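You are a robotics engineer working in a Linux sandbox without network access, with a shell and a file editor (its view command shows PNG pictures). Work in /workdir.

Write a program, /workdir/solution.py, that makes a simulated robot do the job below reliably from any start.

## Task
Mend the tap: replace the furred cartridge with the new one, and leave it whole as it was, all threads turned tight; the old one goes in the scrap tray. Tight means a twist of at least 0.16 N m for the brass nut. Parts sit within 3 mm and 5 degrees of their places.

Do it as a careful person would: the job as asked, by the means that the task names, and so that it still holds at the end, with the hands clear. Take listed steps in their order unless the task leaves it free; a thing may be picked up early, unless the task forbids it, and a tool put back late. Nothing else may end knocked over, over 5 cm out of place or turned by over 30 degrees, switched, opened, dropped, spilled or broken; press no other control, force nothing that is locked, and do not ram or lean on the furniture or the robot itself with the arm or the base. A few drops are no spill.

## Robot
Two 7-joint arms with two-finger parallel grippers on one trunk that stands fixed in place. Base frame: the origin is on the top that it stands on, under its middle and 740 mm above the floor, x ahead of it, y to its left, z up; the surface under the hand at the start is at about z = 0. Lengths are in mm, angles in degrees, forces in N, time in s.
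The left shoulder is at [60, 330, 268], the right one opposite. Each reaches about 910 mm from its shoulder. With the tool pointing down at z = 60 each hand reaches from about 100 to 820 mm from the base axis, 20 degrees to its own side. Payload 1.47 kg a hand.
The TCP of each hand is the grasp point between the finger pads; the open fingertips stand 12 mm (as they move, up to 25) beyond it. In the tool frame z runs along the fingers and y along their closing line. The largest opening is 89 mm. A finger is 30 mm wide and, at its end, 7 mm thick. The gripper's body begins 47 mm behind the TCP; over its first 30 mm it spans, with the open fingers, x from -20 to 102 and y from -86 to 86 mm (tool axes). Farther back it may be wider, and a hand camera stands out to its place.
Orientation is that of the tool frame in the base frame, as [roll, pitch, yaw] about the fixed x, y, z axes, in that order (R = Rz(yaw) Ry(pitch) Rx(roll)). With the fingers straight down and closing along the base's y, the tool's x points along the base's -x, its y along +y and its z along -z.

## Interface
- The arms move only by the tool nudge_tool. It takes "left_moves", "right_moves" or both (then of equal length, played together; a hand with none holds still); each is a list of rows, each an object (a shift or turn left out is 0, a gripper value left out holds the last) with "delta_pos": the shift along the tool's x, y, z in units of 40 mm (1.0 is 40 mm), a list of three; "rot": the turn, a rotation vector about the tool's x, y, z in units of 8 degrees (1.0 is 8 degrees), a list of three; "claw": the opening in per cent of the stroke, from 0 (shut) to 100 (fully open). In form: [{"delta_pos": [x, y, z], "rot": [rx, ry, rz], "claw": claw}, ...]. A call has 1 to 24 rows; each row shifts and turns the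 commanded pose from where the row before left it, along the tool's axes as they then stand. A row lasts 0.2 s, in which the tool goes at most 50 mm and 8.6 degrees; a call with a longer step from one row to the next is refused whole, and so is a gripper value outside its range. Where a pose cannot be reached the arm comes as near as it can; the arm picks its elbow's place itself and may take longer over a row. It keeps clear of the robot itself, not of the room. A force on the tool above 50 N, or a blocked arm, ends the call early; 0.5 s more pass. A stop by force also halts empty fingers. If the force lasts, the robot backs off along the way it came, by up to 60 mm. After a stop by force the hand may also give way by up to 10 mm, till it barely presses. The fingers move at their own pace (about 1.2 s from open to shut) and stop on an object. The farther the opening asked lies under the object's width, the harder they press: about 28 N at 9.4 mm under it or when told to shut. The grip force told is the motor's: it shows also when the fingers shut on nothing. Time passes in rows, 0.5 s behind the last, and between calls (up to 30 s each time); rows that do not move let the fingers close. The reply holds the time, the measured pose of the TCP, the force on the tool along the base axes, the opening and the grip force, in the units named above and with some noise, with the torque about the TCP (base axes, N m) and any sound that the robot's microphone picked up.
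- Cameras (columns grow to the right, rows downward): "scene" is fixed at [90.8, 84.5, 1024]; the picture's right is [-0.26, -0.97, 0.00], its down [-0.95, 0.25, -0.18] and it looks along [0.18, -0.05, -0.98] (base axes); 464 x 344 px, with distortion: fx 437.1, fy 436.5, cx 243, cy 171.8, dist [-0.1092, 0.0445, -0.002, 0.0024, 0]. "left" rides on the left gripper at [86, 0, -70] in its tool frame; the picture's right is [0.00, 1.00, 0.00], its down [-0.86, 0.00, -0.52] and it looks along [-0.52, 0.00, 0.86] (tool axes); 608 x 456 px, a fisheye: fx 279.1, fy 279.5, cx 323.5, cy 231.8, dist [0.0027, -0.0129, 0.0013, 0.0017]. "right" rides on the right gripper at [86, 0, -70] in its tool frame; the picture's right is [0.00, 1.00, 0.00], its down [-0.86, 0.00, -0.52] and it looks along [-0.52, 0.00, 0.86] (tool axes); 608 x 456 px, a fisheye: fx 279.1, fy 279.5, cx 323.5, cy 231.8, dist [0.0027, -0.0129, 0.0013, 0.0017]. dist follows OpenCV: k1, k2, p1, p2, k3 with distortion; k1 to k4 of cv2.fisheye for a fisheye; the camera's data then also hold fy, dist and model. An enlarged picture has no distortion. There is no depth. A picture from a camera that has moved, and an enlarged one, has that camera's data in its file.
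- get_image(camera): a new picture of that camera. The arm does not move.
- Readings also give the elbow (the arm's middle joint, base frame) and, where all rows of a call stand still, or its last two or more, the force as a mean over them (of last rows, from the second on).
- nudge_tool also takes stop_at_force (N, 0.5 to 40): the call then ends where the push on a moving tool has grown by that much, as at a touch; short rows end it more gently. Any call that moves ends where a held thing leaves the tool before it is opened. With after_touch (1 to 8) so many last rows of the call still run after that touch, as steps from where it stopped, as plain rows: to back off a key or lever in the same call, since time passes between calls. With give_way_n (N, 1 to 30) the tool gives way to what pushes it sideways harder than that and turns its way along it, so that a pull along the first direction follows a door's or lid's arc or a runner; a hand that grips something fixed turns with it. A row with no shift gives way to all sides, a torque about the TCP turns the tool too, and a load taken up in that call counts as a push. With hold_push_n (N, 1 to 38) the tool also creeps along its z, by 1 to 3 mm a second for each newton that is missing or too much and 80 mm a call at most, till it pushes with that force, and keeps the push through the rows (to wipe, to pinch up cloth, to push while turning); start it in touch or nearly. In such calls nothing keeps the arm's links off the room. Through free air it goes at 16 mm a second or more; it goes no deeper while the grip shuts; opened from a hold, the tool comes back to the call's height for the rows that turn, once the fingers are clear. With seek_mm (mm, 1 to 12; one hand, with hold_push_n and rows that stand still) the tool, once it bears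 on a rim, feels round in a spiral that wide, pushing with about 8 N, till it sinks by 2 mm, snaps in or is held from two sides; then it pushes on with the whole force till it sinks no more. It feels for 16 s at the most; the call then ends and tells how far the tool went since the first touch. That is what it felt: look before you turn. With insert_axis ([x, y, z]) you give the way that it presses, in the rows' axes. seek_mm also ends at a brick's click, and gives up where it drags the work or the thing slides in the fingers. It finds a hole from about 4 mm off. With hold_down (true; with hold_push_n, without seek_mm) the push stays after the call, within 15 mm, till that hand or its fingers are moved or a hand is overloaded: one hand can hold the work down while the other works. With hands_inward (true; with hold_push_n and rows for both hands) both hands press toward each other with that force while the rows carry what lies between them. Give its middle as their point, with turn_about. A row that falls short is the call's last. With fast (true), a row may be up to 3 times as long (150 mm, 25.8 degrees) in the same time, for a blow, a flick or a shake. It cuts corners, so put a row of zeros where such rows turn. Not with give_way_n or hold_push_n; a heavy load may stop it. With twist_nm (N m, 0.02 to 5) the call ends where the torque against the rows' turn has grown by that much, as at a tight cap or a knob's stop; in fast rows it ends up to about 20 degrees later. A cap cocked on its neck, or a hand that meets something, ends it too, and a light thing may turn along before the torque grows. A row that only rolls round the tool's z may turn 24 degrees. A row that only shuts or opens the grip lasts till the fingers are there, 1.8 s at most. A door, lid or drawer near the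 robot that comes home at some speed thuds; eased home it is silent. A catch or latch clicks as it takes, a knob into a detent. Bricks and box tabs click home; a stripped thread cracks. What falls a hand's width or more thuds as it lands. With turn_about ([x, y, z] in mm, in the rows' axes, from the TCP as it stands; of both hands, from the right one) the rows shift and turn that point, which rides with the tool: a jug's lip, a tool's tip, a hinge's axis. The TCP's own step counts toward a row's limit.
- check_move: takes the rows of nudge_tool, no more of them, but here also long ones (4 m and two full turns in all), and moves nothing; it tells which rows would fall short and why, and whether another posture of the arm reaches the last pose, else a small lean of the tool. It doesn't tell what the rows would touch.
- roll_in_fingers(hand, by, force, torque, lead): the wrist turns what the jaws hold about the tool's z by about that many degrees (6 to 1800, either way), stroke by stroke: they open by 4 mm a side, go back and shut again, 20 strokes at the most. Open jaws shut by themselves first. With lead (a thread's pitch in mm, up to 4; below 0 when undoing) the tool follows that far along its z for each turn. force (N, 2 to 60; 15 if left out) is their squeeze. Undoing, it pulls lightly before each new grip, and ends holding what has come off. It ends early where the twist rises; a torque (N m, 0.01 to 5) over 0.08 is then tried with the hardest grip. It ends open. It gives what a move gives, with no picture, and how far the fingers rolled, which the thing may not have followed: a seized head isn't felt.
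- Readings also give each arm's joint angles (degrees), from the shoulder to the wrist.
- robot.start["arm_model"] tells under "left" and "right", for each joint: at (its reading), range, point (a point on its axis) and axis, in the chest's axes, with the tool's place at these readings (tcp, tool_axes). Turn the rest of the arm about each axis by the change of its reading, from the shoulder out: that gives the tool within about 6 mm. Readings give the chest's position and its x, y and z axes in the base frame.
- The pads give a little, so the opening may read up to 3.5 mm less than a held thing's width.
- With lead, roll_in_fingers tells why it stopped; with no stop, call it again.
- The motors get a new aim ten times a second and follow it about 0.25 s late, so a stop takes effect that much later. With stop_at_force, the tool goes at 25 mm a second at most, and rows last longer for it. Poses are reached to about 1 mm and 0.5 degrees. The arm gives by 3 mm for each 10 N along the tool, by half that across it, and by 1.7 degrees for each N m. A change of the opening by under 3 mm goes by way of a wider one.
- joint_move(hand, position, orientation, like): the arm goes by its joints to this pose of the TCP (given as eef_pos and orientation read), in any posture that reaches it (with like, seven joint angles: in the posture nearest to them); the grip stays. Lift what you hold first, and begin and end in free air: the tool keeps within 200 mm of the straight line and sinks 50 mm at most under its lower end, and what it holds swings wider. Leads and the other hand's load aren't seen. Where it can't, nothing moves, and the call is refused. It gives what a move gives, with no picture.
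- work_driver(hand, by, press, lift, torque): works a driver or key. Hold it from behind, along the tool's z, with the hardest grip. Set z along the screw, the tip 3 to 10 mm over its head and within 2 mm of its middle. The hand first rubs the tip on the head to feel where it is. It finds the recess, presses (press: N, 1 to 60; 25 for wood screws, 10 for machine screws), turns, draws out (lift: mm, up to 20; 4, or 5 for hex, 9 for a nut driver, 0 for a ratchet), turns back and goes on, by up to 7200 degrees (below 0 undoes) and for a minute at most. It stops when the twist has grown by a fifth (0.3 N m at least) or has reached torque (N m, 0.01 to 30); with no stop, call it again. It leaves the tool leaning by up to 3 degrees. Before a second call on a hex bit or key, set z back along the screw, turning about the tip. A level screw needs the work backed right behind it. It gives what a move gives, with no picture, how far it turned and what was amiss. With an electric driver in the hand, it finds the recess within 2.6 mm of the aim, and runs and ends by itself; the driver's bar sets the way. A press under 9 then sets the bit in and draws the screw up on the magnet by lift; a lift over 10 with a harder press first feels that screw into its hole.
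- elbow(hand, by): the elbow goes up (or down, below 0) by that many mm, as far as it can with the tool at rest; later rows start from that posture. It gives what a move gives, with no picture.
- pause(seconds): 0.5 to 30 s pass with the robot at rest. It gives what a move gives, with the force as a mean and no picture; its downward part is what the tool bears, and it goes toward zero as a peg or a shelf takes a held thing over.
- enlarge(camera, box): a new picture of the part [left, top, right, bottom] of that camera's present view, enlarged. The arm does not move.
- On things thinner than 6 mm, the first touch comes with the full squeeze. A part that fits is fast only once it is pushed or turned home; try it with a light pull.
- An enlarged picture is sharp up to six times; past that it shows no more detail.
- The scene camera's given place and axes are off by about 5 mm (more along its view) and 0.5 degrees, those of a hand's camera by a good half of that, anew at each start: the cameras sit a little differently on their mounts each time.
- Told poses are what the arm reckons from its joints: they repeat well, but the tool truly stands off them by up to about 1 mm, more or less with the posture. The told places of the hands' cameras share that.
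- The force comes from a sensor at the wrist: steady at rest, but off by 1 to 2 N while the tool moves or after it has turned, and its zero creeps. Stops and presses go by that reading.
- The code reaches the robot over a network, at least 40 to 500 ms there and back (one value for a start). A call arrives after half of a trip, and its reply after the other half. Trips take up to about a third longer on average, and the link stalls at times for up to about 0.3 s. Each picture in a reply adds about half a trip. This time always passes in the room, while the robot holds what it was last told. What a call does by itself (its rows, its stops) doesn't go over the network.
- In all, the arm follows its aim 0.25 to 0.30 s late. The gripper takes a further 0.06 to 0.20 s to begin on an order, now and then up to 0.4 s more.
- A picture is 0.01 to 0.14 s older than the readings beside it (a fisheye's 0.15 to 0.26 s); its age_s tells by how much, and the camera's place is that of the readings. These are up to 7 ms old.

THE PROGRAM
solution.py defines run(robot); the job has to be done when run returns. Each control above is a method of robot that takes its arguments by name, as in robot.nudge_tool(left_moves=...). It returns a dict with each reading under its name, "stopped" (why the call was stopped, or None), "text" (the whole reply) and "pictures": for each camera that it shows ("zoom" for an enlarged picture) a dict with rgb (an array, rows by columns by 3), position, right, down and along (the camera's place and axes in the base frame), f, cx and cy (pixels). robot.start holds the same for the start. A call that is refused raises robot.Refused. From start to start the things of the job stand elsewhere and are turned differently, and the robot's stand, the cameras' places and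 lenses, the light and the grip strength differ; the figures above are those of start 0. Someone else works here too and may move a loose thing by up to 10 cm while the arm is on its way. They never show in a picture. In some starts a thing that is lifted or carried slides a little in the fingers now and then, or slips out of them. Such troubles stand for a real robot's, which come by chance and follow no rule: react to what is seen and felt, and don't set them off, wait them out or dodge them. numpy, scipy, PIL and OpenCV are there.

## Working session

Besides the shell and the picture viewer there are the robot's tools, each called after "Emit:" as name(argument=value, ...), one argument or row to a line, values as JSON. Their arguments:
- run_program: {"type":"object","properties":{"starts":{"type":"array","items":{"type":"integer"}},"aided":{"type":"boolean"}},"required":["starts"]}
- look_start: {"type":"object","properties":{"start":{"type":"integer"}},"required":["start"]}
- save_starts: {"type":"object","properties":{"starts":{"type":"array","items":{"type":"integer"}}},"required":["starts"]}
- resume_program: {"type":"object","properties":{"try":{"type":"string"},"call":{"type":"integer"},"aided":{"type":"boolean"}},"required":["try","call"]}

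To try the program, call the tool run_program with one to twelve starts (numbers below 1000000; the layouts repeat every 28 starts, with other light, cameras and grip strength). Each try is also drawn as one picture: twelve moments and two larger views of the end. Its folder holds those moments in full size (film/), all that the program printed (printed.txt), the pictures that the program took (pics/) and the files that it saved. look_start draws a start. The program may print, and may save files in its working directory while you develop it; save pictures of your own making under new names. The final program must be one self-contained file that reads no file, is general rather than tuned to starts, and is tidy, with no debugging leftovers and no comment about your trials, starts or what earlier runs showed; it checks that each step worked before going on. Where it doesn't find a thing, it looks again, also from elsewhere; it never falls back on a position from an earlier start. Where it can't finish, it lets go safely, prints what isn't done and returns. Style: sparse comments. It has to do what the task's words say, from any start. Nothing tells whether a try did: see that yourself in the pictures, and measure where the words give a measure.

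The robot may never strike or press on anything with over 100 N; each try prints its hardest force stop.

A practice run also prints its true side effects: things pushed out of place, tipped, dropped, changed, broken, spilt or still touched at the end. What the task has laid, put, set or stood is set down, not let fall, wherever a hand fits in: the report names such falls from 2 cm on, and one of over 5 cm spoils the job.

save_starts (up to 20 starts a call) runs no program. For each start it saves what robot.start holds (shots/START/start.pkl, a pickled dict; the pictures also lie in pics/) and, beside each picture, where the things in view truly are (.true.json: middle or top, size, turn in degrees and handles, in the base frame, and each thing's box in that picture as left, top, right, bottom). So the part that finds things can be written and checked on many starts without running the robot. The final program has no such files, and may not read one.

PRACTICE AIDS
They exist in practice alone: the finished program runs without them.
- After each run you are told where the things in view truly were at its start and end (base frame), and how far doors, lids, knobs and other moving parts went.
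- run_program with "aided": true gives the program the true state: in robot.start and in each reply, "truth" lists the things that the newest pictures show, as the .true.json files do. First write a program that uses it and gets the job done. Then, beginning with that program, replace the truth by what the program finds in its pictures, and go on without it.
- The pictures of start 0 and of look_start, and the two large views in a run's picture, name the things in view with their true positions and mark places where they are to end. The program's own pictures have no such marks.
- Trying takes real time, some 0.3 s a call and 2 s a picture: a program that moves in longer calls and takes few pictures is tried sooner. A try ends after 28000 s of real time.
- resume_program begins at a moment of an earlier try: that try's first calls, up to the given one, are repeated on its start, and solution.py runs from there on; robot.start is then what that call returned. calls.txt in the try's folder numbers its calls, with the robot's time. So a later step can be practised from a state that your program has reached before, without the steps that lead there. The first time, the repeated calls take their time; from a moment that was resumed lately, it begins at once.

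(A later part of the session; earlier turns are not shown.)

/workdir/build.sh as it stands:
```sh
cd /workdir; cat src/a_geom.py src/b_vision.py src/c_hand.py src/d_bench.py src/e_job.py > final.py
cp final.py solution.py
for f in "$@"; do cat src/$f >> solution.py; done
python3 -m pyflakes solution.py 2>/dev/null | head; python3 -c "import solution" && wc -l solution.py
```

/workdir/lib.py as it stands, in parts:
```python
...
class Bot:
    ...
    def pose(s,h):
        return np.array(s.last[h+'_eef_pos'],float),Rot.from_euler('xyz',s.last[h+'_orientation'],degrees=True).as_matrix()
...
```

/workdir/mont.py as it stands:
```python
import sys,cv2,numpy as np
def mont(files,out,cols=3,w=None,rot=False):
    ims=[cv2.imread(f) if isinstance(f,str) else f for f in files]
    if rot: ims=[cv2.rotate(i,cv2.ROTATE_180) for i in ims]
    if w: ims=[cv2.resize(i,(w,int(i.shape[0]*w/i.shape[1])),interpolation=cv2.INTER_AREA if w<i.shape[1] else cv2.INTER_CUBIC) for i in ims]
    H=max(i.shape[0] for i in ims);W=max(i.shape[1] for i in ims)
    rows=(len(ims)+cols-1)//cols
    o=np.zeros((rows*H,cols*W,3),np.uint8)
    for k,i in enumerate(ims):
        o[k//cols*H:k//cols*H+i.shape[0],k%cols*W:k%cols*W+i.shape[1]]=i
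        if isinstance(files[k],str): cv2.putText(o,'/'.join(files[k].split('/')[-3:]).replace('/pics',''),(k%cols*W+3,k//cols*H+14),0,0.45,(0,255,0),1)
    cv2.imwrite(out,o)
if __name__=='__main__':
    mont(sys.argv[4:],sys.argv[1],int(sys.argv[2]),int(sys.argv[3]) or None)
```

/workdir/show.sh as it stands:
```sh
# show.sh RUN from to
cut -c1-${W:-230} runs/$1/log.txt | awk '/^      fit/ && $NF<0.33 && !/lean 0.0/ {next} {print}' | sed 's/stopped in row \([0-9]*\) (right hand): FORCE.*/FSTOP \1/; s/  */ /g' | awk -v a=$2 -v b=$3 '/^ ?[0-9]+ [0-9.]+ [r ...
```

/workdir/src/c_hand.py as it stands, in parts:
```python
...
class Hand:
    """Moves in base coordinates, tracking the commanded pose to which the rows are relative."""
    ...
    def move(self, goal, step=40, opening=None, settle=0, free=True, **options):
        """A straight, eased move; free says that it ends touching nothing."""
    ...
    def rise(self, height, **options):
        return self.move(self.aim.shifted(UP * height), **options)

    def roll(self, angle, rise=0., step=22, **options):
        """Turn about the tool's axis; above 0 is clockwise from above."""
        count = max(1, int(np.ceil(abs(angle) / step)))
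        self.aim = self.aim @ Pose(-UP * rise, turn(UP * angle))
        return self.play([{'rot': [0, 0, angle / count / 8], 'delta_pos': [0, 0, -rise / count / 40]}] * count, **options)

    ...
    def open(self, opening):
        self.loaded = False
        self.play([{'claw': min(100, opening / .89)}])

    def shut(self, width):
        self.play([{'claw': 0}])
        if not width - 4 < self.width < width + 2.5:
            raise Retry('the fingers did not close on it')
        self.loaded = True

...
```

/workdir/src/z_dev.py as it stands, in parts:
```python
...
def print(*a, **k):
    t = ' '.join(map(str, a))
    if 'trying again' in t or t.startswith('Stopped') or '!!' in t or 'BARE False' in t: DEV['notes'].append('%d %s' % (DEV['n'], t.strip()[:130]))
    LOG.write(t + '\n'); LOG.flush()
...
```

```bash
cd /workdir && W=250 sh show.sh 021_start67 48 116
```

```text
 48 87.0 r [269.9 44.7 252.9] e [ 0.17 -0.02 0.88] yaw 104.2 lean 0.2 F [-0.2 0.3 -1.1] M [-0.06 -0.03 -0.01] w 44.1 J7 -42 
## park lever cpu 6
 50 91.0 r [ 434.9 -347.7 252.9] e [0.8 0.71 0.88] yaw 104.2 lean 0.2 F [ 0. -0.2 -1.3] M [ 0.01 0. -0.01] w 44.1 J7 -86 
 BARE True (array([ 300., -348., 0.]), 61.90169943749474)
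 52 92.9 r [ 308.8 -380.1 252.9] e [0.69 0.35 0.88] yaw 104.2 lean 0.1 F [ 0.1 0. -1. ] M [-0.01 0.02 0. ] w 44.1 J7 -84 
 53 98.3 r [ 309. -380. 135.4] e [ 0.89 0.45 48.38] yaw 104.2 lean 0.1 F [-0.2 0.2 -1.2] M [-0.04 -0.03 -0.01] w 44.1 J7 -83 
 54 101.0 r [ 309.2 -379.9 88.7] e [1.09 0.55 1.68] yaw 104.2 lean 0.1 F [-0.2 0. -0.3] M [ 0. -0.02 0.02] w 0.0 J7 -81 stopped in row 11 (right hand): the held thing left the tool; the commanded pose is now the measured one
lever: it slipped out of the fingers; trying again
## let_go cpu 6
 55 102.8 r [ 309.3 -379.8 88.7] e [0.1 0.1 0. ] yaw 104.2 lean 0.2 F [-0.5 -0.2 -0.1] M [ 0.02 -0.06 0.01] w 60.1 J7 -81 
 56 105.5 r [ 309.3 -380.8 245.3] e [ 0.1 -0.9 0.3] yaw 104.2 lean 0.2 F [0. 0.1 0.2] M [-0.03 0. 0. ] w 60.1 J7 -84 
## search lever cpu 6
 57 108.5 r [ 363.9 -379.1 400.2] e [-0.24 0.36 0.2 ] yaw 165.2 lean 19.9 F [ 0.3 0.6 -0.3] M [-0.09 0.06 0.05] w 88.8 J7 -142 
 fit n=59 pos [ 324.14 -434.26 0.28] lean 1.7 yaw -73.8 match 0.36
 fit n=59 pos [ 324.58 -434.08 17.69] lean 179.3 yaw -75.5 match 0.52
 61 112.4 r [ 324. -434.1 245.3] e [-0.36 0.06 0.3 ] yaw 104.6 lean 0.3 F [-0.6 0.5 -0.2] M [-0.07 -0.09 0. ] w 64.0 J7 -91 
 62 117.7 r [ 323.6 -433.7 132.4] e [-0.76 0.46 -0.6 ] yaw 104.7 lean 0.4 F [ 0.5 -0.4 0. ] M [0.06 0.08 0. ] w 64.0 J7 -89 
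 63 118.5 r [ 323.7 -433.8 132.6] e [-0.66 0.36 -0.4 ] yaw 104.7 lean 0.4 F [-0.2 -0.1 0.2] M [ 0.02 -0.03 0.01] w 64.0 J7 -89 
 fit n=64 pos [ 324.71 -434.63 18.43] lean 179.3 yaw -75.5 match 0.60
 fit n=64 pos [ 324.59 -434.77 1.46] lean 0.6 yaw -76.2 match 0.36
 SEEN lever [ 332.9 -466.69 8.72] yaw -75.5 lean 179.3 true [333.0, -467.0, 10.0] yaw 105.0 tilt 180 @118
## take lever cpu 8
 65 120.0 r [ 324.7 -434.4 132.5] e [ 0.1 0.44 -0.4 ] yaw 104.2 lean 0.2 F [0.1 0.2 0.1] M [-0.03 0.01 0. ] w 64.0 J7 -89 
 66 125.2 r [ 323.8 -435.2 24.6] e [-0.8 -0.36 0.37] yaw 104.2 lean 0.2 F [-0.1 0.1 0.3] M [-0.02 -0.02 0. ] w 64.0 J7 -83 
 67 127.1 r [ 323.9 -435. 24.7] e [-0.5 -0.07 0.38] yaw 104.2 lean 0.2 F [-0.4 -0.3 0.3] M [ 0.05 -0.05 0. ] w 44.1 J7 -83 
 68 130.1 r [ 324.4 -434.4 250.9] e [ 0. 0.53 -0.09] yaw 104.2 lean 0.2 F [-0.2 -0.1 -1.1] M [ 0.02 -0.02 0. ] w 44.1 J7 -91 
## turn_over lever cpu 8
 69 135.5 r [397.7 -29.3 396.4] e [-2.3 -9.3 -3.6] yaw -85.0 lean 0.2 F [-0.1 -0.4 -1. ] M [ 0.06 -0.01 0.01] w 44.1 J7 125 
 70 137.1 r [400.1 -19.4 400.1] e [0.1 0.6 0.1] yaw -90.0 lean 0.2 F [ 0.1 -0.2 -1.2] M [0.01 0.02 0. ] w 44.1 J7 131 
 fit n=71 pos [400.1 -19.56 394.71] lean 180.0 yaw 90.4 match 0.54
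 fit n=71 pos [400.06 -16.83 391.2 ] lean 173.7 yaw 91.5 match 0.36
 HELD lever True [ 0.09 -0.11 5.22] [ 0.67 179.93 0.37] true [399.0, 14.0, 385.0] yaw -89.0 tilt 180 @137
 72 144.3 l [299.8 433.2 394.6] e [-99.37 308.71 8.56] yaw 126.7 lean 55.5 F [0. 0. 0.6] M [-0.01 0.07 0. ] w 50.0 J7 -175 left hand out of reach, approached as far as the arm can: row 10 (row 10: the arm would meet the robot's body; short by
 73 145.1 l [299.7 433.2 395.8] e [-99.47 308.71 9.76] yaw 126.9 lean 55.5 F [ 0. -0.2 0.4] M [0.01 0.05 0.01] w 50.0 J7 -175 left hand out of reach, approached as far as the arm can: row 1 (row 1: joint 7 at its end (1 is at the shoulder); shor
 74 145.8 l [299.7 433.2 395.7] e [-100. 378.72 9.5 ] yaw 126.9 lean 55.5 F [ 0. -0.1 -0.1] M [0.01 0. 0.01] w 50.0 J7 -175 left hand out of reach, approached as far as the arm can: row 1 (row 1: the arm would meet the robot's body; short b
 75 146.6 l [299.7 433.2 395.8] e [-100. 378.72 9.6 ] yaw 126.9 lean 55.5 F [ 0. 0.1 -0.1] M [ 0. -0.01 -0.01] w 50.0 J7 -175 left hand out of reach, approached as far as the arm can: row 1 (row 1: the arm would meet the robot's body; shor
 76 148.2 l [299.7 433.2 395.7] e [-75. 284.04 7.1 ] yaw 126.9 lean 55.5 F [ 0. 0.1 -0.1] M [ 0. -0.01 -0.01] w 0.0 J7 -175 
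 77 149.9 l [299.7 433.2 395.6] e [-75. 284.04 7. ] yaw 126.9 lean 55.5 F [0. 0. 0.] M [0. 0.01 0. ] w 49.1 J7 -175 
 78 152.1 l [246.6 410.4 434.7] e [-94.15 203.83 67.39] yaw 126.9 lean 55.5 F [ 0. -0.1 -0.1] M [0.01 0. 0.01] w 49.1 J7 -162 
 79 153.3 l [222.6 417.1 434.8] e [ -37.4 -142.9 34.8] yaw 113.8 lean 67.2 F [ 0. -0.3 0.3] M [0.01 0.04 0.03] w 49.1 J7 -173 left hand out of reach, approached as far as the arm can: row 3 (row 3: the arm would meet the robot's body; short by 1
 80 154.1 l [222.7 417.1 434.8] e [ -37.3 -142.9 34.8] yaw 113.9 lean 67.2 F [ 0.2 -0.1 0.1] M [0. 0.03 0.02] w 49.1 J7 -173 left hand out of reach, approached as far as the arm can: row 1 (row 1: the arm would meet the robot's body; short by 5
lever: the fingers did not close on it; trying again
## let_go cpu 12
 81 154.8 r [400. -19.5 400.1] e [-0.02 0.35 0.08] yaw -90.0 lean 0.2 F [ 0.2 0. -1. ] M [-0.01 0.04 0. ] w 44.1 J7 131 
## park lever cpu 12
 83 160.5 r [ 429.5 -314. 254.4] e [-0.79 7.15 4.18] yaw 99.2 lean 0.3 F [ 0.1 -0.2 -1.1] M [0.03 0.01 0. ] w 44.1 J7 -90 
 84 162.0 r [ 430.4 -321.4 250.4] e [ 0.11 -0.25 0.18] yaw 103.8 lean 0.2 F [ 0. -0.5 -1. ] M [0.09 0.01 0. ] w 44.1 J7 -94 
 BARE True (array([ 312., -384., 0.]), 61.90169943749474)
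 86 163.9 r [ 304. -351.8 250.2] e [-0.02 0.28 -0.02] yaw 103.8 lean 0.2 F [ 0.4 -0.5 -0.7] M [0.09 0.05 0. ] w 44.1 J7 -93 
 87 169.3 r [ 304.4 -352.5 130.1] e [ 0.38 -0.42 44.88] yaw 103.8 lean 0.2 F [-0.5 0.1 -0.7] M [ 0. -0.07 0. ] w 44.1 J7 -93 
 88 172.1 r [ 305.2 -352.5 85.5] e [ 1.18 -0.42 0.28] yaw 103.8 lean 0.2 F [ 0.5 0.1 -1. ] M [-0.01 0.09 0. ] w 44.1 J7 -93 
 fit n=89 pos [ 305.27 -352.71 80.27] lean 177.6 yaw -75.1 match 0.49
 fit n=89 pos [ 305.53 -353.81 78.71] lean 174.8 yaw -74.4 match 0.42
 HELD lever True [-0.31 -0.1 5.2 ] [ -1.61 -177.53 -0.21] true [314.0, -385.0, 69.0] yaw 106.0 tilt 177 @172
 90 179.8 r [ 304.6 -351.4 37.1] e [ 0.73 0.07 -0.09] yaw 103.4 lean 2.5 F [ 0.2 -0.1 -0.8] M [0.03 0.01 0. ] w 44.1 J7 -88 
 91 182.6 r [ 304.8 -351.2 24.5] e [ 0.93 0.27 13.31] yaw 103.4 lean 2.5 F [ 0.1 -0.1 0.6] M [-0.01 0.05 -0.01] w 44.1 J7 -88 FSTOP 11
 92 183.8 r [ 304.8 -351.2 24.4] e [ 0. 0. -0.1] yaw 103.4 lean 2.5 F [0.3 0.2 0.4] M [-0.02 0.04 0. ] w 60.1 J7 -88 
 93 184.9 r [ 304.7 -351.1 24.4] e [-0.1 0.1 -0.1] yaw 103.4 lean 2.5 F [0.1 0.4 0.6] M [-0.05 0.02 -0.01] w 68.0 J7 -88 
 94 188.3 r [ 305.2 -350.8 245.3] e [0.4 0.4 0.3] yaw 103.4 lean 2.5 F [-0.3 0.4 0.5] M [-0.05 -0.04 -0.01] w 68.0 J7 -91 
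 96 193.8 r [ 305. -351.3 133. ] e [0.14 0.45 0. ] yaw 104.4 lean 0.3 F [ 0.5 0.1 -0.1] M [-0.01 0.07 0. ] w 64.5 J7 -93 
 97 194.5 r [ 305.1 -351.3 133.2] e [0.24 0.45 0.2 ] yaw 104.4 lean 0.3 F [0.1 0. 0. ] M [0. 0.02 0. ] w 64.5 J7 -93 
 fit n=98 pos [ 305.61 -351.93 18.76] lean 180.0 yaw -74.8 match 0.60
 fit n=98 pos [ 305.55 -352.08 1.83] lean 0.0 yaw -75.4 match 0.37
 SEEN lever [ 314.23 -383.89 9.09] yaw -74.8 lean 180.0 true [314.0, -384.0, 10.0] yaw 105.0 tilt 180 @194
## take lever cpu 19
 99 196.2 r [ 305.5 -351.4 133. ] e [-0.06 0.75 -0.1 ] yaw 105.3 lean 0.1 F [0.1 0.2 0.1] M [-0.01 0.01 0. ] w 64.5 J7 -94 
100 201.3 r [ 305.9 -351.8 25.4] e [0.34 0.35 0.84] yaw 105.2 lean 0.1 F [-0.2 0. 0. ] M [-0.01 -0.04 0. ] w 64.5 J7 -95 
101 203.2 r [ 306. -351.7 25.4] e [0.36 0.36 0.63] yaw 105.2 lean 0.1 F [-0.2 -0.3 0.3] M [ 0.05 -0.05 0. ] w 44.1 J7 -95 
102 206.2 r [ 305.6 -352.1 251.5] e [-0.04 -0.04 0.18] yaw 105.2 lean 0.1 F [ 0.1 0.3 -1.6] M [-0.02 0.02 0. ] w 44.1 J7 -94 
## turn_over lever cpu 19
103 211.6 r [397.8 -28.2 396.2] e [-2.2 -8.2 -3.8] yaw -85.3 lean 0.1 F [-0.2 0. -0.9] M [-0.01 -0.03 0.01] w 44.1 J7 123 
104 213.2 r [400.3 -20.7 399. ] e [ 0.3 -0.7 -1. ] yaw -90.0 lean 0.1 F [-0.1 -0.3 -0.7] M [ 0.04 -0.02 -0.01] w 44.1 J7 130 
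 fit n=105 pos [400.64 -20.31 393.09] lean 180.0 yaw 89.0 match 0.55
 fit n=105 pos [400.68 -20.33 393.12] lean 180.0 yaw 89.0 match 0.54
 HELD lever True [-0.23 -0.2 5.97] [ -1.62 179.68 -0.16] true [400.0, 14.0, 384.0] yaw -91.0 tilt 180 @213
106 217.3 l [222.6 413.6 432.3] e [-180.5 290.04 46.98] yaw 112.6 lean 68.5 F [-0.1 -0.3 0.1] M [0. 0.02 0.03] w 49.1 J7 -174 left hand out of reach, approached as far as the arm can: row 1 (row 1: the arm would meet the robot's body; short b
107 218.1 l [222.5 413.4 432.4] e [-180.6 289.84 47.08] yaw 112.6 lean 68.4 F [ 0.1 -0.1 0.1] M [0. 0.03 0.02] w 49.1 J7 -174 left hand out of reach, approached as far as the arm can: row 1 (row 1: the arm would meet the robot's body; short b
108 218.9 l [222.5 413.4 432.4] e [-179.34 359.83 47.46] yaw 112.6 lean 68.4 F [0. 0. 0.] M [ 0. -0.01 0. ] w 49.1 J7 -174 left hand out of reach, approached as far as the arm can: row 1 (row 1: the arm would meet the robot's body; short by 5
109 219.7 l [222.5 413.4 432.4] e [-179.34 359.83 47.46] yaw 112.6 lean 68.4 F [0. 0. 0.] M [0. 0. 0.01] w 49.1 J7 -174 left hand out of reach, approached as far as the arm can: row 1 (row 1: the arm would meet the robot's body; short by 5.0 
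110 221.2 l [222.5 413.3 432.3] e [-134.51 269.77 35.5 ] yaw 112.6 lean 68.4 F [ 0.1 -0.1 -0.1] M [ 0.01 -0.01 0.01] w 0.0 J7 -174 
111 222.8 l [222.4 413.3 432.2] e [-134.61 269.77 35.4 ] yaw 112.6 lean 68.6 F [-0.2 -0.1 0. ] M [ 0.01 -0.01 0.01] w 49.1 J7 -174 
112 225.0 l [160.4 395.4 458. ] e [-167.4 191.46 81.15] yaw 112.6 lean 68.6 F [ 0.1 0.1 -0.1] M [ 0. -0.01 -0.01] w 49.1 J7 -161 
113 226.9 l [126.4 408.3 451.3] e [-133.6 -151.7 51.3] yaw 96.6 lean 83.6 F [ 0.2 -0.3 0.1] M [0. 0.02 0.05] w 49.1 J7 -141 left hand out of reach, approached as far as the arm can: row 4 (row 4: the arm would meet the robot's body; short by 13
114 227.8 l [126.4 408.7 452.3] e [-133.6 -151.3 52.3] yaw 96.1 lean 83.8 F [ 0. -0.2 -0.1] M [ 0. -0.01 0.03] w 49.1 J7 -141 
lever: the fingers did not close on it; trying again
## let_go cpu 22
115 228.6 r [400.3 -20.7 399. ] e [ 0.23 -0.52 -0.75] yaw -90.0 lean 0.1 F [-0.2 -0.6 -1.3] M [ 0.08 -0.04 0. ] w 44.1 J7 130 
## park lever cpu 22
```

```bash
cd /workdir && W=250 sh show.sh 021_start69 26 56; grep -c "out of reach" runs/021*/log.txt; grep "SEEN lever" runs/02[01]*/log.txt | awk '$NF!="" {print}' | awk -F: '{a[$1]=$2} END{for(k in a)print k,a[k]}' | cut -c1-150
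```

```text
 26 45.9 r [299.7 69.1 251.7] e [-0.17 -0.63 -1.08] yaw 92.9 lean 0.1 F [ 0. 0. -0.2] M [ 0.12 0.11 -0.16] w 44.1 J7 -34 
 27 48.2 r [300.1 69.7 217.5] e [ 0.23 -0.03 -0.9 ] yaw 92.9 lean 0.1 F [ 0. -0.1 0.3] M [0.01 0. 0.01] w 44.1 J7 -33 
 28 49.6 r [300.2 69.7 217.5] e [ 0.27 -0.02 -0.67] yaw 92.4 lean 0.1 F [0.2 0.2 0.1] M [-0.04 0.01 0. ] w 23.9 J7 -33 heard: pop
 29 51.8 r [299.8 69.3 233.8] e [-0.13 -0.42 -0.1 ] yaw 92.4 lean 0.1 F [ 0. -0.2 -0.1] M [ 0.04 -0.01 -0.01] w 23.9 J7 -33 
 30 53.3 r [300. 69.8 251.5] e [ 0.07 0.08 -0.4 ] yaw 92.4 lean 0.1 F [-0.2 -0.1 0.1] M [ 0.01 -0.04 0. ] w 23.9 J7 -33 
## park cap cpu 5
 32 56.8 r [ 311.6 -204.3 251.8] e [-0.72 -0.4 -0.1 ] yaw 119.6 lean 0.2 F [ 0. -0.2 -0.1] M [ 0. -0.03 0.04] w 23.9 J7 -82 
 BARE True (array([ 312., -204., 8.]), 19.892443989449802)
 34 61.3 r [ 311.9 -204.4 165.4] e [-0.42 -0.5 70.5 ] yaw 119.6 lean 0.2 F [-0.1 -0.1 0. ] M [ 0.02 -0.02 0. ] w 0.0 J7 -82 heard: thud | stopped in row 19 (right hand): the held thing left the tool; the commanded pose is now the measured one
cap: it slipped out of the fingers; trying again
## let_go cpu 5
 35 62.7 r [ 312. -204.1 166.5] e [0.1 0.3 1.1] yaw 119.6 lean 0.2 F [ 0. 0. -0.2] M [0.01 0. 0.01] w 40.1 J7 -82 
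 36 64.7 r [ 312.1 -204.5 245.7] e [ 0.2 -0.1 0.7] yaw 119.6 lean 0.2 F [ 0. -0.1 -0.1] M [0.02 0. 0. ] w 40.1 J7 -82 
## search cap cpu 5
 37 67.3 r [ 367.2 -203.9 399.4] e [ 0.51 0.6 -0.6 ] yaw 164.9 lean 20.2 F [-0.1 0.1 0.1] M [-0.07 -0.07 0.1 ] w 88.7 J7 -139 
 fit n=39 pos [ 287.28 -164.08 9.89] lean 2.5 yaw 92.7 match 0.59
 fit n=39 pos [ 287.68 -164.28 20.85] lean 177.9 yaw -87.3 match 0.84
 41 74.0 r [ 306.9 -173.8 282. ] e [19.68 -9.77 37. ] yaw -28.2 lean 12.5 F [-0.2 -0.3 0.1] M [ 0.11 0.07 -0.09] w 44.1 J7 42 
 42 76.6 r [ 287.2 -164.1 245.2] e [-0.02 -0.07 0.2 ] yaw -87.2 lean 0.2 F [0. 0. 0.1] M [ 0.03 0.04 -0.03] w 44.1 J7 99 
 43 82.0 r [ 287.1 -164. 132.8] e [-0.12 0.03 -0.2 ] yaw -87.1 lean 0.3 F [-0.1 0. -0.1] M [ 0. -0.02 0. ] w 44.1 J7 99 
 44 82.8 r [ 287.2 -164. 133. ] e [-0.02 0.03 0. ] yaw -87.2 lean 0.2 F [0. 0.1 0. ] M [-0.02 0.01 0.01] w 44.1 J7 99 
 fit n=45 pos [ 288.75 -164.77 21.26] lean 179.4 yaw -87.4 match 0.81
 fit n=45 pos [ 288.73 -164.61 9.12] lean 0.5 yaw -87.4 match 0.61
 SEEN cap [ 288.74 -164.7 14.26] yaw -87.4 lean 179.4 true [289.0, -166.0, 15.0] yaw 102.0 tilt 180 @83
## take cap cpu 7
 46 84.1 r [ 288.4 -164.9 132.7] e [-0.32 -0.28 -0.3 ] yaw -87.2 lean 0.3 F [ 0. -0.2 0. ] M [0.03 0. 0. ] w 44.1 J7 99 
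 47 88.1 r [ 289.3 -164.1 59.6] e [ 0.58 0.52 24.54] yaw -87.2 lean 0.4 F [ 0.3 -0.5 1.4] M [0.03 0.07 0. ] w 44.5 J7 100 FSTOP 17
cap: the fingers met something; trying again
## let_go cpu 7
 48 89.1 r [ 289.1 -164.2 59.5] e [-0.2 -0.1 -0.1] yaw -87.2 lean 0.4 F [ 0.1 -0.1 -0.2] M [0.02 0.01 0. ] w 52.4 J7 100 
 49 92.1 r [ 287.6 -163.9 245.1] e [-1.7 0.2 0.1] yaw -87.2 lean 0.2 F [ 0.2 0.1 -0.1] M [-0.02 0.02 0. ] w 52.4 J7 100 
 51 97.6 r [ 288.4 -163.7 131.9] e [-0.32 0.92 -1.1 ] yaw -75.4 lean 0.0 F [-0.2 0.2 0.1] M [-0.01 -0.02 -0.01] w 44.5 J7 89 
 52 98.4 r [ 288.4 -163.8 132. ] e [-0.32 0.82 -1. ] yaw -75.4 lean 0.1 F [ 0. 0. -0.1] M [ 0. -0.01 -0.01] w 44.5 J7 89 
 fit n=53 pos [ 288.54 -164.62 21.22] lean 179.4 yaw -87.4 match 0.81
 fit n=53 pos [ 288.52 -164.43 8.95] lean 0.4 yaw -87.4 match 0.61
 SEEN cap [ 288.54 -164.55 14.22] yaw -87.4 lean 179.4 true [289.0, -166.0, 15.0] yaw 102.0 tilt 180 @98
## take cap cpu 7
 54 99.7 r [ 288.4 -163.7 132. ] e [-0.15 0.78 -0.5 ] yaw -74.9 lean 0.1 F [ 0. -0.3 -0.1] M [0.04 0. 0. ] w 44.5 J7 89 
 55 103.7 r [ 288.2 -162.7 60.5] e [-0.35 1.78 25.48] yaw -74.9 lean 0.1 F [-0.2 -0.2 2.8] M [0.01 0.09 0.02] w 38.8 J7 90 FSTOP 17
cap: the fingers met something; trying again
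## let_go cpu 7
 56 105.0 r [ 287.9 -163.2 59.3] e [-0.3 -0.5 -1.2] yaw -74.9 lean 0.2 F [ 0.1 -0.1 0.6] M [-0.01 -0.02 -0.01] w 46.7 J7 90 
runs/021_start56/log.txt:0
runs/021_start58/log.txt:0
runs/021_start59/log.txt:2
runs/021_start60/log.txt:0
runs/021_start61/log.txt:1
runs/021_start62/log.txt:0
runs/021_start64/log.txt:1
runs/021_start65/log.txt:0
runs/021_start66/log.txt:1
runs/021_start67/log.txt:32
runs/021_start68/log.txt:0
runs/021_start69/log.txt:0
runs/021_start62/log.txt    SEEN lever [347.6  136.6  180.29] yaw 92.4 lean 1.0 true [347.0, 137.0, 181.0] yaw -88.0 tilt 1 @576
runs/021_start61/log.txt    SEEN lever [382.26 233.42 180.61] yaw 95.4 lean 0.6 true [382.0, 234.0, 181.0] yaw -85.0 tilt 1 @595
runs/020_start29/log.txt    SEEN lever [273.68 163.62 180.41] yaw 75.8 lean 0.6 true [273.0, 165.0, 181.0] yaw -104.0 tilt 1 @687
runs/021_start60/log.txt    SEEN lever [341.39 108.47 180.22] yaw 109.7 lean 1.0 true [341.0, 110.0, 181.0] yaw -70.0 tilt 1 @688
runs/021_start68/log.txt    SEEN lever [368.76 125.35 180.61] yaw 87.3 lean 1.0 true [369.0, 126.0, 181.0] yaw -93.0 tilt 1 @565
runs/021_start59/log.txt    SEEN lever [298.23 240.03 179.41] yaw 108.9 lean 1.6 true [298.0, 241.0, 180.0] yaw -71.0 tilt 2 @79
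runs/021_start67/log.txt    SEEN lever [ 311.45 -383.7     9.08] yaw -75.7 lean 180.0 true [312.0, -384.0, 10.0] yaw 104.0 tilt 180 @472
runs/021_start58/log.txt    SEEN lever [327.18  69.72 180.05] yaw 117.3 lean 1.1 true [326.0, 71.0, 181.0] yaw -63.0 tilt 1 @677
runs/020_start35/log.txt    SEEN lever [287.92 129.2  180.19] yaw 116.8 lean 0.6 true [287.0, 130.0, 181.0] yaw -63.0 tilt 0 @577
runs/021_start66/log.txt    SEEN lever [384.37 175.6  180.6 ] yaw 85.6 lean 0.5 true [384.0, 177.0, 181.0] yaw -94.0 tilt 1 @583
runs/021_start65/log.txt    SEEN lever [314.43 124.31 180.48] yaw 85.3 lean 0.8 true [314.0, 126.0, 181.0] yaw -95.0 tilt 1 @623
runs/021_start56/log.txt    SEEN lever [319.08 164.48 179.73] yaw 83.7 lean 2.3 true [320.0, 165.0, 180.0] yaw -96.0 tilt 2 @557
runs/021_start64/log.txt    SEEN lever [337.27 228.31 180.39] yaw 92.1 lean 0.5 true [336.0, 229.0, 181.0] yaw -88.0 tilt 1 @623
```

```bash
cd /workdir && ls runs/021_start69/pics | head -60 | tr '\n' ' '; python3 mont.py v/a.png 3 500 runs/021_start69/fit_039.jpg runs/021_start69/fit_045.jpg runs/021_start69/film/*_0[23]*.png 2>&1 | tail -1; ls runs/021_start69/film; sh show.sh 021_start58 186 206;  sh show.sh 021_start60 220 240
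```

```text
000_left.json 000_left.png 000_right.json 000_right.png 000_scene.json 000_scene.png 004_right.json 004_right.png 006_right.json 006_right.png 009_right.json 009_right.png 010_zoom.json 010_zoom.png 012_zoom.json 012_zoom.png 015_zoom.json 015_zoom.png 018_zoom.json 018_zoom.png 021_zoom.json 021_zoom.png 024_zoom.json 024_zoom.png 026_zoom.json 026_zoom.png 029_right.json 029_right.png 030_zoom.json 030_zoom.png 032_zoom.json 032_zoom.png 042_right.json 042_right.png 049_right.json 049_right.png 050_zoom.json 050_zoom.png 059_zoom.json 059_zoom.png 069_zoom.json 069_zoom.png 079_zoom.json 079_zoom.png 089_zoom.json 089_zoom.png 099_zoom.json 099_zoom.png 108_zoom.json 108_zoom.png 118_zoom.json 118_zoom.png 127_zoom.json 127_zoom.png AttributeError: 'NoneType' object has no attribute 'shape'
00_0s.png
01_18s.png
02_28s.png
03_46s.png
04_57s.png
05_74s.png
06_88s.png
07_114s.png
08_129s.png
09_156s.png
10_177s.png
11_204s.png
186 356.2 r [ 409.1 -395.4 245.5] e [0.35 0.18 0.5 ] yaw 117.8 lean 0.4 F [0. 0.5 0.2] M [-0.09 0. -0.01] w 67.6 J7 -123 
187 361.6 r [ 409.2 -395.1 132.5] e [ 0.45 0.48 -0.5 ] yaw 117.9 lean 0.1 F [-0.4 -0.4 -0.3] M [ 0.07 -0.06 0.01] w 67.6 J7 -124 
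188 362.4 r [ 409.2 -395.1 132.5] e [ 0.45 0.48 -0.5 ] yaw 117.9 lean 0.0 F [0. 0.1 0. ] M [-0.01 0. 0. ] w 67.6 J7 -124 
 fit n=189 pos [ 409.47 -395.61 -0.31] lean 0.0 yaw 117.8 match 0.75
 fit n=189 pos [ 409.43 -395.57 31.7 ] lean 180.0 yaw 117.9 match 0.47
 SEEN nut [ 409.45 -395.59 16.19] yaw 117.8 lean 0.0 true [408.0, -395.0, 17.0] yaw -6.0 tilt 0 @362
## take nut cpu 11
190 363.8 r [ 409.2 -395.1 132.5] e [-0.27 0.51 -0.33] yaw 117.9 lean 0.0 F [ 0.2 0.2 -0.1] M [-0.03 0.03 0. ] w 67.6 J7 -124 
191 368.6 r [ 409.3 -395.5 36.8] e [-0.17 0.11 0.8 ] yaw 117.8 lean 0.1 F [0.2 0. 0. ] M [0. 0.03 0.01] w 67.6 J7 -129 
192 370.6 r [ 409.2 -395.5 36.8] e [-0.23 0.08 0.6 ] yaw 117.8 lean 0.1 F [ 0.6 -0.3 -0.1] M [ 0.03 0.06 -0.01] w 46.7 J7 -129 
193 372.8 r [ 410.6 -396.4 185.9] e [ 1.17 -0.82 -76.21] yaw 117.8 lean 0.6 F [0.3 0.3 1.2] M [-0.06 0.04 0.02] w 0.0 J7 -123 stopped in row 8 (right hand): the held thing left the tool; the commanded pose is now the measure
nut: it slipped out of the fingers; trying again
## let_go cpu 11
194 374.4 r [ 408.6 -395.5 182. ] e [-2. 0.9 -3.9] yaw 117.8 lean 0.3 F [0.1 0.5 0. ] M [-0.08 0.02 0. ] w 63.6 J7 -123 
195 376.2 r [ 408.9 -395.2 241.8] e [-1.7 1.2 -3.2] yaw 117.9 lean 0.3 F [0.2 0. 0.1] M [0. 0.03 0. ] w 63.6 J7 -123 
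## search nut cpu 11
196 378.9 r [ 420.6 -396.6 399.8] e [ 0.6 0.11 -0.2 ] yaw 165.1 lean 20.2 F [1.1 0. 0.2] M [-0.01 0.16 0.01] w 88.3 J7 -175 
 fit n=198 pos [ 383.11 -408.56 0.78] lean 0.6 yaw 117.7 match 0.95
200 382.3 r [ 383.5 -408.8 244.9] e [ 0.39 -0.24 -0.1 ] yaw 117.7 lean 0.2 F [0.2 0.1 0.1] M [-0.02 0.04 0.01] w 67.6 J7 -124 
201 387.7 r [ 383.1 -409.3 132.6] e [-0.01 -0.74 -0.4 ] yaw 117.7 lean 0.2 F [-0.2 0.1 -0.3] M [ 0. -0.03 -0.01] w 67.6 J7 -125 
202 388.6 r [ 383. -409.3 132.5] e [-0.11 -0.74 -0.5 ] yaw 117.7 lean 0.2 F [-0.1 0. 0.1] M [ 0. -0.01 0. ] w 67.6 J7 -125 
 fit n=203 pos [ 383.63 -408.17 -0.28] lean 0.1 yaw 117.7 match 0.75
 fit n=203 pos [ 383.58 -408.13 31.71] lean 179.9 yaw 117.7 match 0.48
 SEEN nut [ 383.6 -408.15 16.22] yaw 117.7 lean 0.1 true [383.0, -408.0, 17.0] yaw -4.0 tilt 0 @389
## take nut cpu 12
204 389.8 r [ 383.9 -408.6 132.3] e [ 0.27 -0.43 -0.57] yaw 117.7 lean 0.2 F [-0.2 -0.1 0.5] M [ 0.01 -0.03 0. ] w 67.6 J7 -125 
205 394.6 r [ 383.1 -408.8 36. ] e [-0.53 -0.63 -0.03] yaw 117.7 lean 0.2 F [-0.1 0. 0.2] M [0. 0. 0.01] w 67.6 J7 -130 
206 396.6 r [ 383.3 -408.9 36.2] e [-0.2 -0.57 0.18] yaw 117.7 lean 0.2 F [ 0.3 -0.3 0.2] M [0.01 0.04 0.01] w 46.7 J7 -130 
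220 436.3 r [ 358.8 -383. 132.1] e [-0.89 0.23 -0.9 ] yaw 110.6 lean 0.1 F [ 0.1 0.2 -0.2] M [-0.03 0.01 0. ] w 67.3 J7 -119 
 fit n=221 pos [ 359.68 -383.83 -0.56] lean 0.0 yaw 110.8 match 0.80
 fit n=221 pos [ 359.68 -383.76 31.42] lean 180.0 yaw 110.8 match 0.49
 SEEN nut [ 359.68 -383.79 15.94] yaw 110.8 lean 0.0 true [360.0, -383.0, 17.0] yaw -22.0 tilt 0 @436
## take nut cpu 13
222 437.5 r [ 359.5 -383.7 131.9] e [-0.18 0.13 -0.8 ] yaw 110.6 lean 0.1 F [ 0. -0.2 0.1] M [ 0.04 -0.01 0. ] w 67.3 J7 -119 
223 442.3 r [ 358.6 -383.7 35.6] e [-1.08 0.13 -0.15] yaw 110.6 lean 0.1 F [0.1 0.4 0.1] M [-0.07 0.01 0.01] w 67.3 J7 -120 
224 444.2 r [ 358.7 -383.7 35.8] e [-0.71 0.1 0.09] yaw 110.6 lean 0.1 F [ 0.1 -0.3 0.5] M [ 0.01 0.02 -0.01] w 47.5 J7 -120 
225 446.2 r [ 359. -383.5 169.9] e [ -0.41 0.3 -91.45] yaw 110.6 lean 0.1 F [ 0.2 0.6 -0.7] M [-0.1 0.04 0.01] w 0.0 J7 -119 stopped in row 8 (right hand): the held thing left the tool; the commanded pose is now the meas
nut: it slipped out of the fingers; trying again
## let_go cpu 13
226 447.8 r [ 358.6 -383.6 168.9] e [-0.4 -0.1 -1. ] yaw 110.6 lean 0.2 F [0.4 0.4 0.1] M [-0.07 0.06 0. ] w 63.5 J7 -119 
227 449.8 r [ 358.8 -383. 243.6] e [-0.2 0.5 -1.4] yaw 110.6 lean 0.2 F [ 0. 0.2 -0.2] M [-0.03 0.01 0. ] w 63.5 J7 -119 
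## search nut cpu 13
228 452.7 r [ 415.3 -384.1 400.1] e [ 0.34 -0.37 0.1 ] yaw 164.9 lean 19.9 F [-0.3 0.5 -0.2] M [-0.06 -0.05 0.01] w 88.9 J7 -173 
 fit n=230 pos [ 370.96 -378.45 0.95] lean 1.1 yaw 109.5 match 0.95
232 456.0 r [ 370.7 -379.2 245.3] e [-0.26 -0.75 0.3 ] yaw 109.6 lean 0.2 F [-0.3 0.4 0. ] M [-0.06 -0.05 0.02] w 66.9 J7 -117 
233 461.4 r [ 370.7 -379. 132.1] e [-0.26 -0.55 -0.9 ] yaw 109.6 lean 0.2 F [0.2 0.1 0.1] M [-0.03 0.03 0. ] w 66.9 J7 -117 
234 462.2 r [ 370.8 -379. 132.4] e [-0.16 -0.55 -0.6 ] yaw 109.6 lean 0.2 F [-0.4 0. 0.1] M [ 0. -0.06 0. ] w 66.9 J7 -117 
 fit n=235 pos [ 372.04 -378.18 -0.45] lean 0.2 yaw 109.6 match 0.80
 fit n=235 pos [ 372.04 -378.1 31.54] lean 179.8 yaw 109.6 match 0.49
 SEEN nut [ 372.04 -378.13 16.05] yaw 109.6 lean 0.2 true [373.0, -377.0, 17.0] yaw -20.0 tilt 0 @462
## take nut cpu 14
236 463.3 r [ 371.3 -378.4 132.4] e [-0.74 -0.22 -0.45] yaw 109.6 lean 0.2 F [-0.1 -0.2 0.4] M [ 0.04 -0.01 0.01] w 66.9 J7 -117 
237 468.1 r [ 371.3 -378.3 36.1] e [-0.74 -0.12 0.24] yaw 109.7 lean 0.2 F [-0.3 0. 0.1] M [ 0. -0.04 0. ] w 66.9 J7 -117 
238 470.0 r [ 371.5 -378.3 36.4] e [-0.35 -0.09 0.48] yaw 109.7 lean 0.1 F [-0.2 0.1 0.2] M [-0.02 -0.02 0. ] w 47.1 J7 -117 
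239 473.0 r [ 371.4 -378.7 263.2] e [-0.45 -0.49 1.36] yaw 109.6 lean 0.1 F [-0.1 0.2 -1.3] M [-0.04 -0.02 -0.01] w 47.1 J7 -117 
## mount nut cpu 14
240 476.8 r [360.5 53.4 262.8] e [-0.56 -0.81 0.96] yaw 109.7 lean 0.1 F [ 0.3 0.2 -1.3] M [-0.04 0.04 0. ] w 47.1 J7 -56 
 fit n=241 pos [359.96 53.58 226.33] lean 0.4 yaw 109.5 match 0.69
 HELD nut True [ 0.62 -0.4 36.57] [0.09 0.06 0.13] true [360.0, 55.0, 243.0] yaw -20.0 tilt 0 @477
 fit n=242 pos [353.38 78.13 -0.5 ] lean 0.0 yaw 109.6 match 0.57
 TAP [353.38 78.13 -0. ] 109.5
```

```bash
cd /workdir && python3 mont.py v/a.png 3 520 runs/021_start69/fit_039.jpg runs/021_start69/fit_045.jpg runs/021_start69/pics/049_right.png runs/021_start69/pics/042_right.png runs/021_start69/pics/006_right.png runs/021_start69/film/11_204s.png
```

```text
(no output)
```

View /workdir/v/a.png

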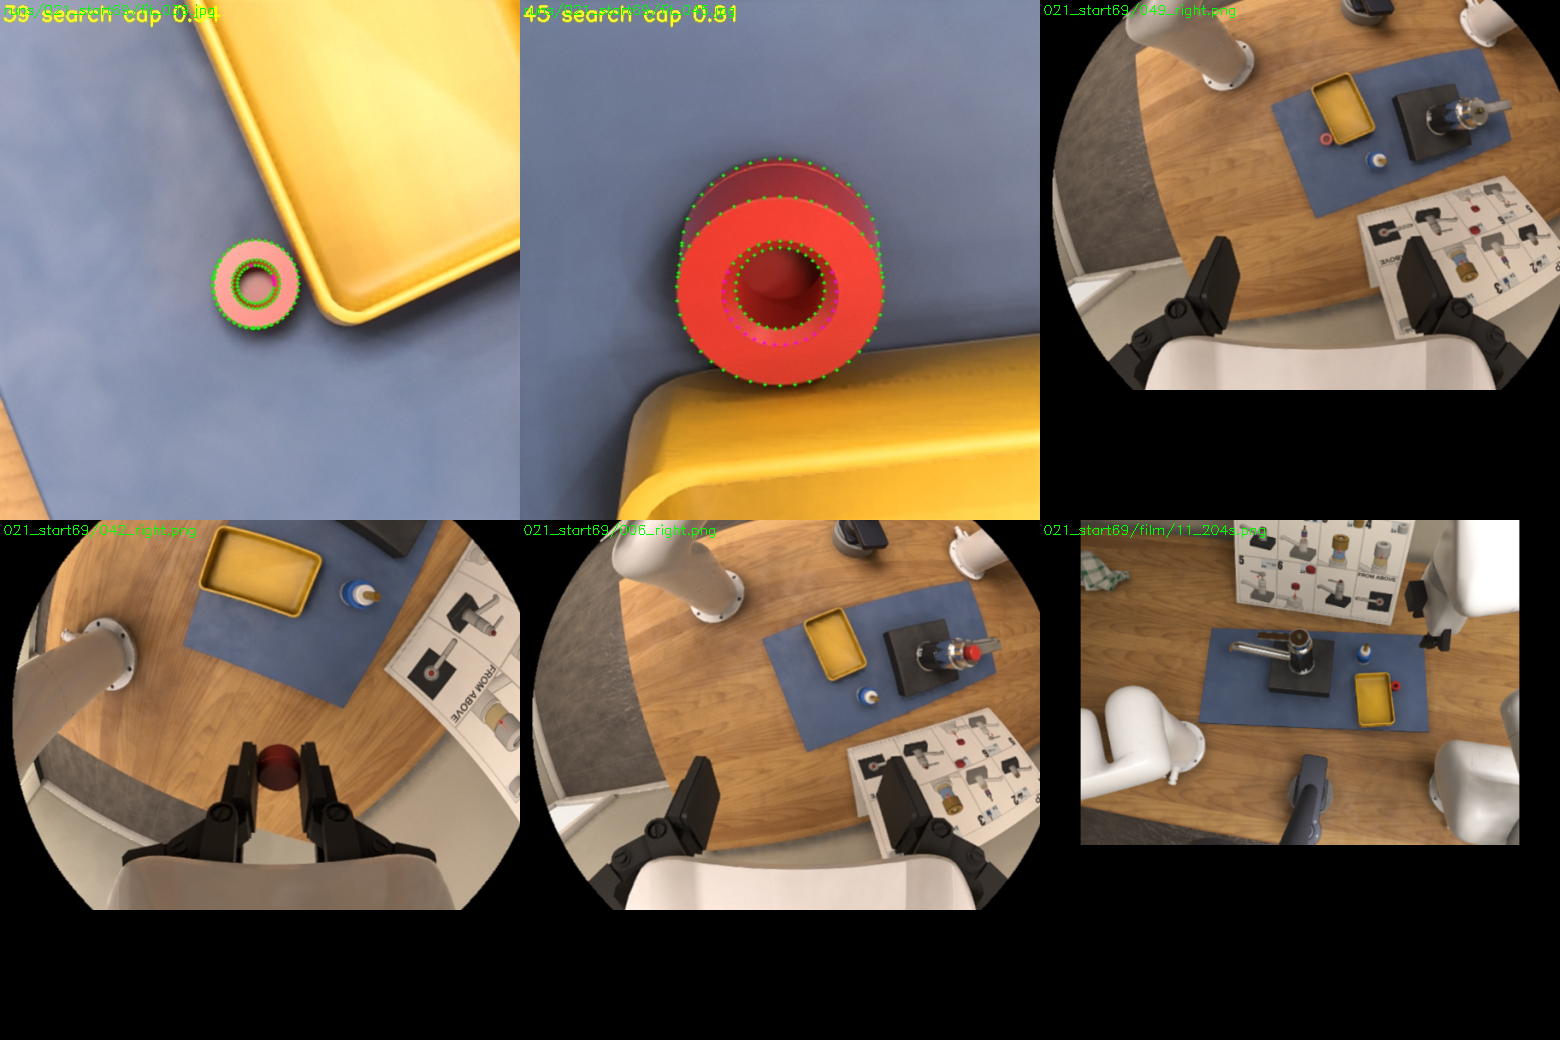

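```bash
cd /workdir && cat src/x_probe.py; sed -n '116,128p' runs/021_start59/calls.txt | cut -c1-200; grep -n "out of reach" runs/021_start6[146]/log.txt | cut -c1-330; sed -n '/^## unscrew/,+5p' runs/021_start6[0-4]/log.txt | cut -c1-200 | grep "J7 -1[23]"
```

```text
import sys
np.set_printoptions(precision=2, suppress=True, linewidth=200)
class H(Hand):
    def __init__(self, robot, side):
        self.robot, self.side, self.loaded = robot, side, False
        self.read(robot.start); self.aim, self.trust = self.pose, 1
def run(robot):
    h = H(robot, 'right'); start = h.pose
    print('start', start.pos, start.yaw)
    def settle(goal):
        h.move(goal, step=5, settle=1)
        for _ in range(2):
            e = (h.pose.pos - goal.pos) * FLAT
            if np.linalg.norm(e) < .25: break
            h.aim = h.pose; h.move(goal, step=5, settle=1)
        return h.pose.pos - goal.pos
    for mode, opts in (('stop5', dict(stop_at_force=5)), ('stop12', dict(stop_at_force=12)), ('give', dict(stop_at_force=12, give_way_n=2))):
        for dx, dy in ((0,0),(-.8,0),(-1.6,0),(-2.4,0),(-3.2,0),(.8,0),(0,.8),(0,-.8),(0,1.6),(0,-1.6)):
            goal = start @ upright([dx, dy, 0])
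            e = settle(goal); f0 = h.force
            stopped = h.move(goal.shifted(-UP * 16), step=1.5, free=False, **opts)
            d = start.inverse()(h.pose.pos)
            line = '%s off %.1f %.1f e %s -> %s stop %d F %s M %s' % (mode, dx, dy, e, d, stopped, start.rot.T @ h.force, start.rot.T @ h.moment)
            if stopped and mode == 'stop5':
                h.rise(-2, step=1, free=False, settle=2)
                line += ' | press %s F %s M %s' % (start.inverse()(h.pose.pos), start.rot.T @ h.force, start.rot.T @ h.moment)
            print(line)
            h.resync()
            h.rise(start.pos[2] - h.aim.pos[2], step=3, stop_at_force=12)
        robot.get_image(camera='right')
116 228.1 s nudge_tool
117 228.2 s enlarge
118 229.4 s nudge_tool
119 232.0 s nudge_tool
120 234.0 s nudge_tool
121 235.4 s nudge_tool
122 236.3 s nudge_tool
123 237.6 s nudge_tool
124 238.4 s nudge_tool
125 241.3 s nudge_tool
126 243.3 s nudge_tool
127 246.1 s nudge_tool
128 247.6 s nudge_tool
runs/021_start61/log.txt:5:  6   10.2 r [405.3 123.9 399.5] e [-14.7 -68.1  -0.5] yaw 164.9 lean 20.0 F [-0.5 -0.4  1.2] M [ 0.04 -0.12 -0.03] w 88.8 J7 -109 right hand out of reach, approached as far as the arm can: row 9 (row 9: the arm is stretched; short by 7.0 mm and 0.0 degrees)
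runs/021_start64/log.txt:5:  6   11.3 r [380.1 148.5 399. ] e [ -6.9 -43.5  -1. ] yaw 165.0 lean 19.8 F [ 0.3 -0.1 -0.5] M [0.02 0.1  0.  ] w 88.8 J7 -106 right hand out of reach, approached as far as the arm can: row 10 (row 10: the arm is stretched; short by 21.0 mm and 0.0 degrees)
runs/021_start66/log.txt:5:  6   11.0 r [413.4 115.1 397.7] e [ -6.6 -24.9  -2.3] yaw 164.8 lean 19.9 F [0.4 0.  0. ] M [0.   0.05 0.  ] w 88.9 J7 -110 right hand out of reach, approached as far as the arm can: row 10 (row 10: the arm is stretched; short by 18.0 mm and 0.0 degrees)
 88  168.7 r [352.1  78.5 164. ] e [-0.94  0.26 -0.31] yaw -176.2 lean 0.2 F [-2.4  1.8 -0.5] M [-0.04 -0.08 -0.05] w 46.7 J7 -129 
 88  176.4 r [384.  199.6 165.4] e [ 0.15 -0.43  0.49] yaw -170.1 lean 0.1 F [ 0.  -1.   0.4] M [-0.42  0.14 -0.08] w 46.8 J7 -124 
 88  176.8 r [346.9 103.2 164. ] e [-0.79  0.11 -0.35] yaw 175.8 lean 0.1 F [-2.5 -0.1  0.9] M [ 0.06 -0.05 -0.06] w 47.5 J7 -126 
 88  189.6 r [337.5 195.3 164.3] e [-0.31 -0.27  0.35] yaw -169.4 lean 0.2 F [-1.9 -0.3  0.7] M [-0.02 -0.25 -0.06] w 47.2 J7 -125 
```

```bash
cd /workdir && cat > src/x_probe.py <<'E'
np.set_printoptions(precision=2, suppress=True, linewidth=200)
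class H(Hand):
    def __init__(self, robot, side):
        self.robot, self.side, self.loaded, self.snapped = robot, side, False, False
        self.read(robot.start); self.aim, self.trust = self.pose, 1
    def read(s, r):
        Hand.read(s, r); s.text = ' | '.join(l[:120] for l in r['text'].split('\n') if not l.startswith(('left', 'right_', 'chest', 'clock', 'right joints')))
    def say(s, what): print(what, s.pose.pos, 'J7 %d' % s.wrist, 'F', s.force, 'M', s.moment, 'w', s.width, s.text[:110])
def run(robot):
    h = H(robot, 'right'); h.say('start')
    def regrip(w):
        h.open(62); h.roll(w - h.wrist); h.say('open'); h.shut(47.5); h.say('shut')
    def pull(n=4):
        a = h.aim; s = h.rise(4, step=1, stop_at_force=n, free=False); h.say('pull %d' % s)
        if s: h.move(a, step=2, free=False)
        return s
    pull()
    regrip(110)
    for i in range(8):
        s = h.roll(-30, rise=.125, step=10, twist_nm=.2); h.say('ccw')
        if s: break
    if not pull(): return
    h.open(62); h.shut(47.5)
    if not pull(10): return
    h.roll(120, rise=-.5, step=10, twist_nm=.2); h.say('cw')
    regrip(110)
    for i in range(4):
        s = h.roll(-60, rise=.25, step=10, twist_nm=.2); h.say('ccw')
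        if not pull() or s: break
E
sh build.sh x_probe.py
```

```text
1229 solution.py
```

Emit:
resume_program(
  try="021_start59",
  call=120,
  aided=true,
)

```text
start 59: the program ran to its end; ended at 250 s after 11 calls; force stops 0; side effects: mixer nut is still touched; picture: runs/022_start59/film.png
truly, at the start (base frame, mm): mixer tap middle [294.0, 254.0, 72.0], turned -71.0 degrees; new cartridge middle [197.0, -41.0, 50.0], turned 105.0 degrees; chrome shroud middle [309.0, 209.0, 146.0], turned -71.0 degrees; tap lever middle [298.0, 241.0, 181.0], turned -71.0 degrees; lever cap middle [309.0, 209.0, 198.0], turned -71.0 degrees; scrap tray top [329.0, 30.0, 12.0], turned -86.0 degrees
truly, at the end (base frame, mm): mixer tap middle [294.0, 254.0, 72.0], turned -71.0 degrees; new cartridge middle [197.0, -41.0, 50.0], turned 105.0 degrees; chrome shroud middle [361.0, -276.0, 23.0], turned -66.0 degrees; tap lever middle [420.0, -167.0, 10.0], turned -72.0 degrees; brass nut middle [309.0, 209.0, 148.0], turned 34.0 degrees; lever cap middle [334.0, -205.0, 7.0], turned -71.0 degrees; furred cartridge middle [309.0, 209.0, 159.0], turned -71.0 degrees; scrap tray top [329.0, 30.0, 12.0], turned -86.0 degrees; blue work board middle [312.0, 194.0, 4.0], turned -92.0 degrees; scrap tray middle [329.0, 30.0, 22.0], turned -86.0 degrees; mixer tap leaflet middle [563.0, 272.0, 133.0], turned -90.0 degrees
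start [308.8 208.8 168.4] J7 -129 F [-0.2 -0.1  0.2] M [ 0.01 -0.01  0.  ] w 46.8 
pull 1 [308.8 208.8 168.4] J7 -129 F [-0.1  0.   0. ] M [-0.01  0.    0.  ] w 46.8 stopped in row 4 (right hand): the force on the tool changed by as much as was asked; the commanded pose now l
open [309.3 208.1 168.4] J7 94 F [ 0.7 -0.3 -0.1] M [0.06 0.09 0.  ] w 62.4 
shut [309.5 208.9 168.8] J7 94 F [0.9 0.4 0.3] M [-0.02  0.07  0.  ] w 47.5 
ccw [310.4 207.9 168.6] J7 90 F [-0.1 -2.1  0.8] M [ 0.02 -0.04  0.01] w 46.8 stopped in row 2 (right hand): the torque grew by the amount asked; the commanded pose is now the measured one
pull 1 [310.4 207.9 168.6] J7 90 F [ 0.7 -0.7 -0.1] M [-0.02 -0.03 -0.02] w 46.8 stopped in row 4 (right hand): the force on the tool changed by as much as was asked; the commanded pose now l
pull 0 [309.5 208.4 168.8] J7 91 F [ 2.1  2.9 -7.4] M [ 0.09 -0.05  0.01] w 46.8
```

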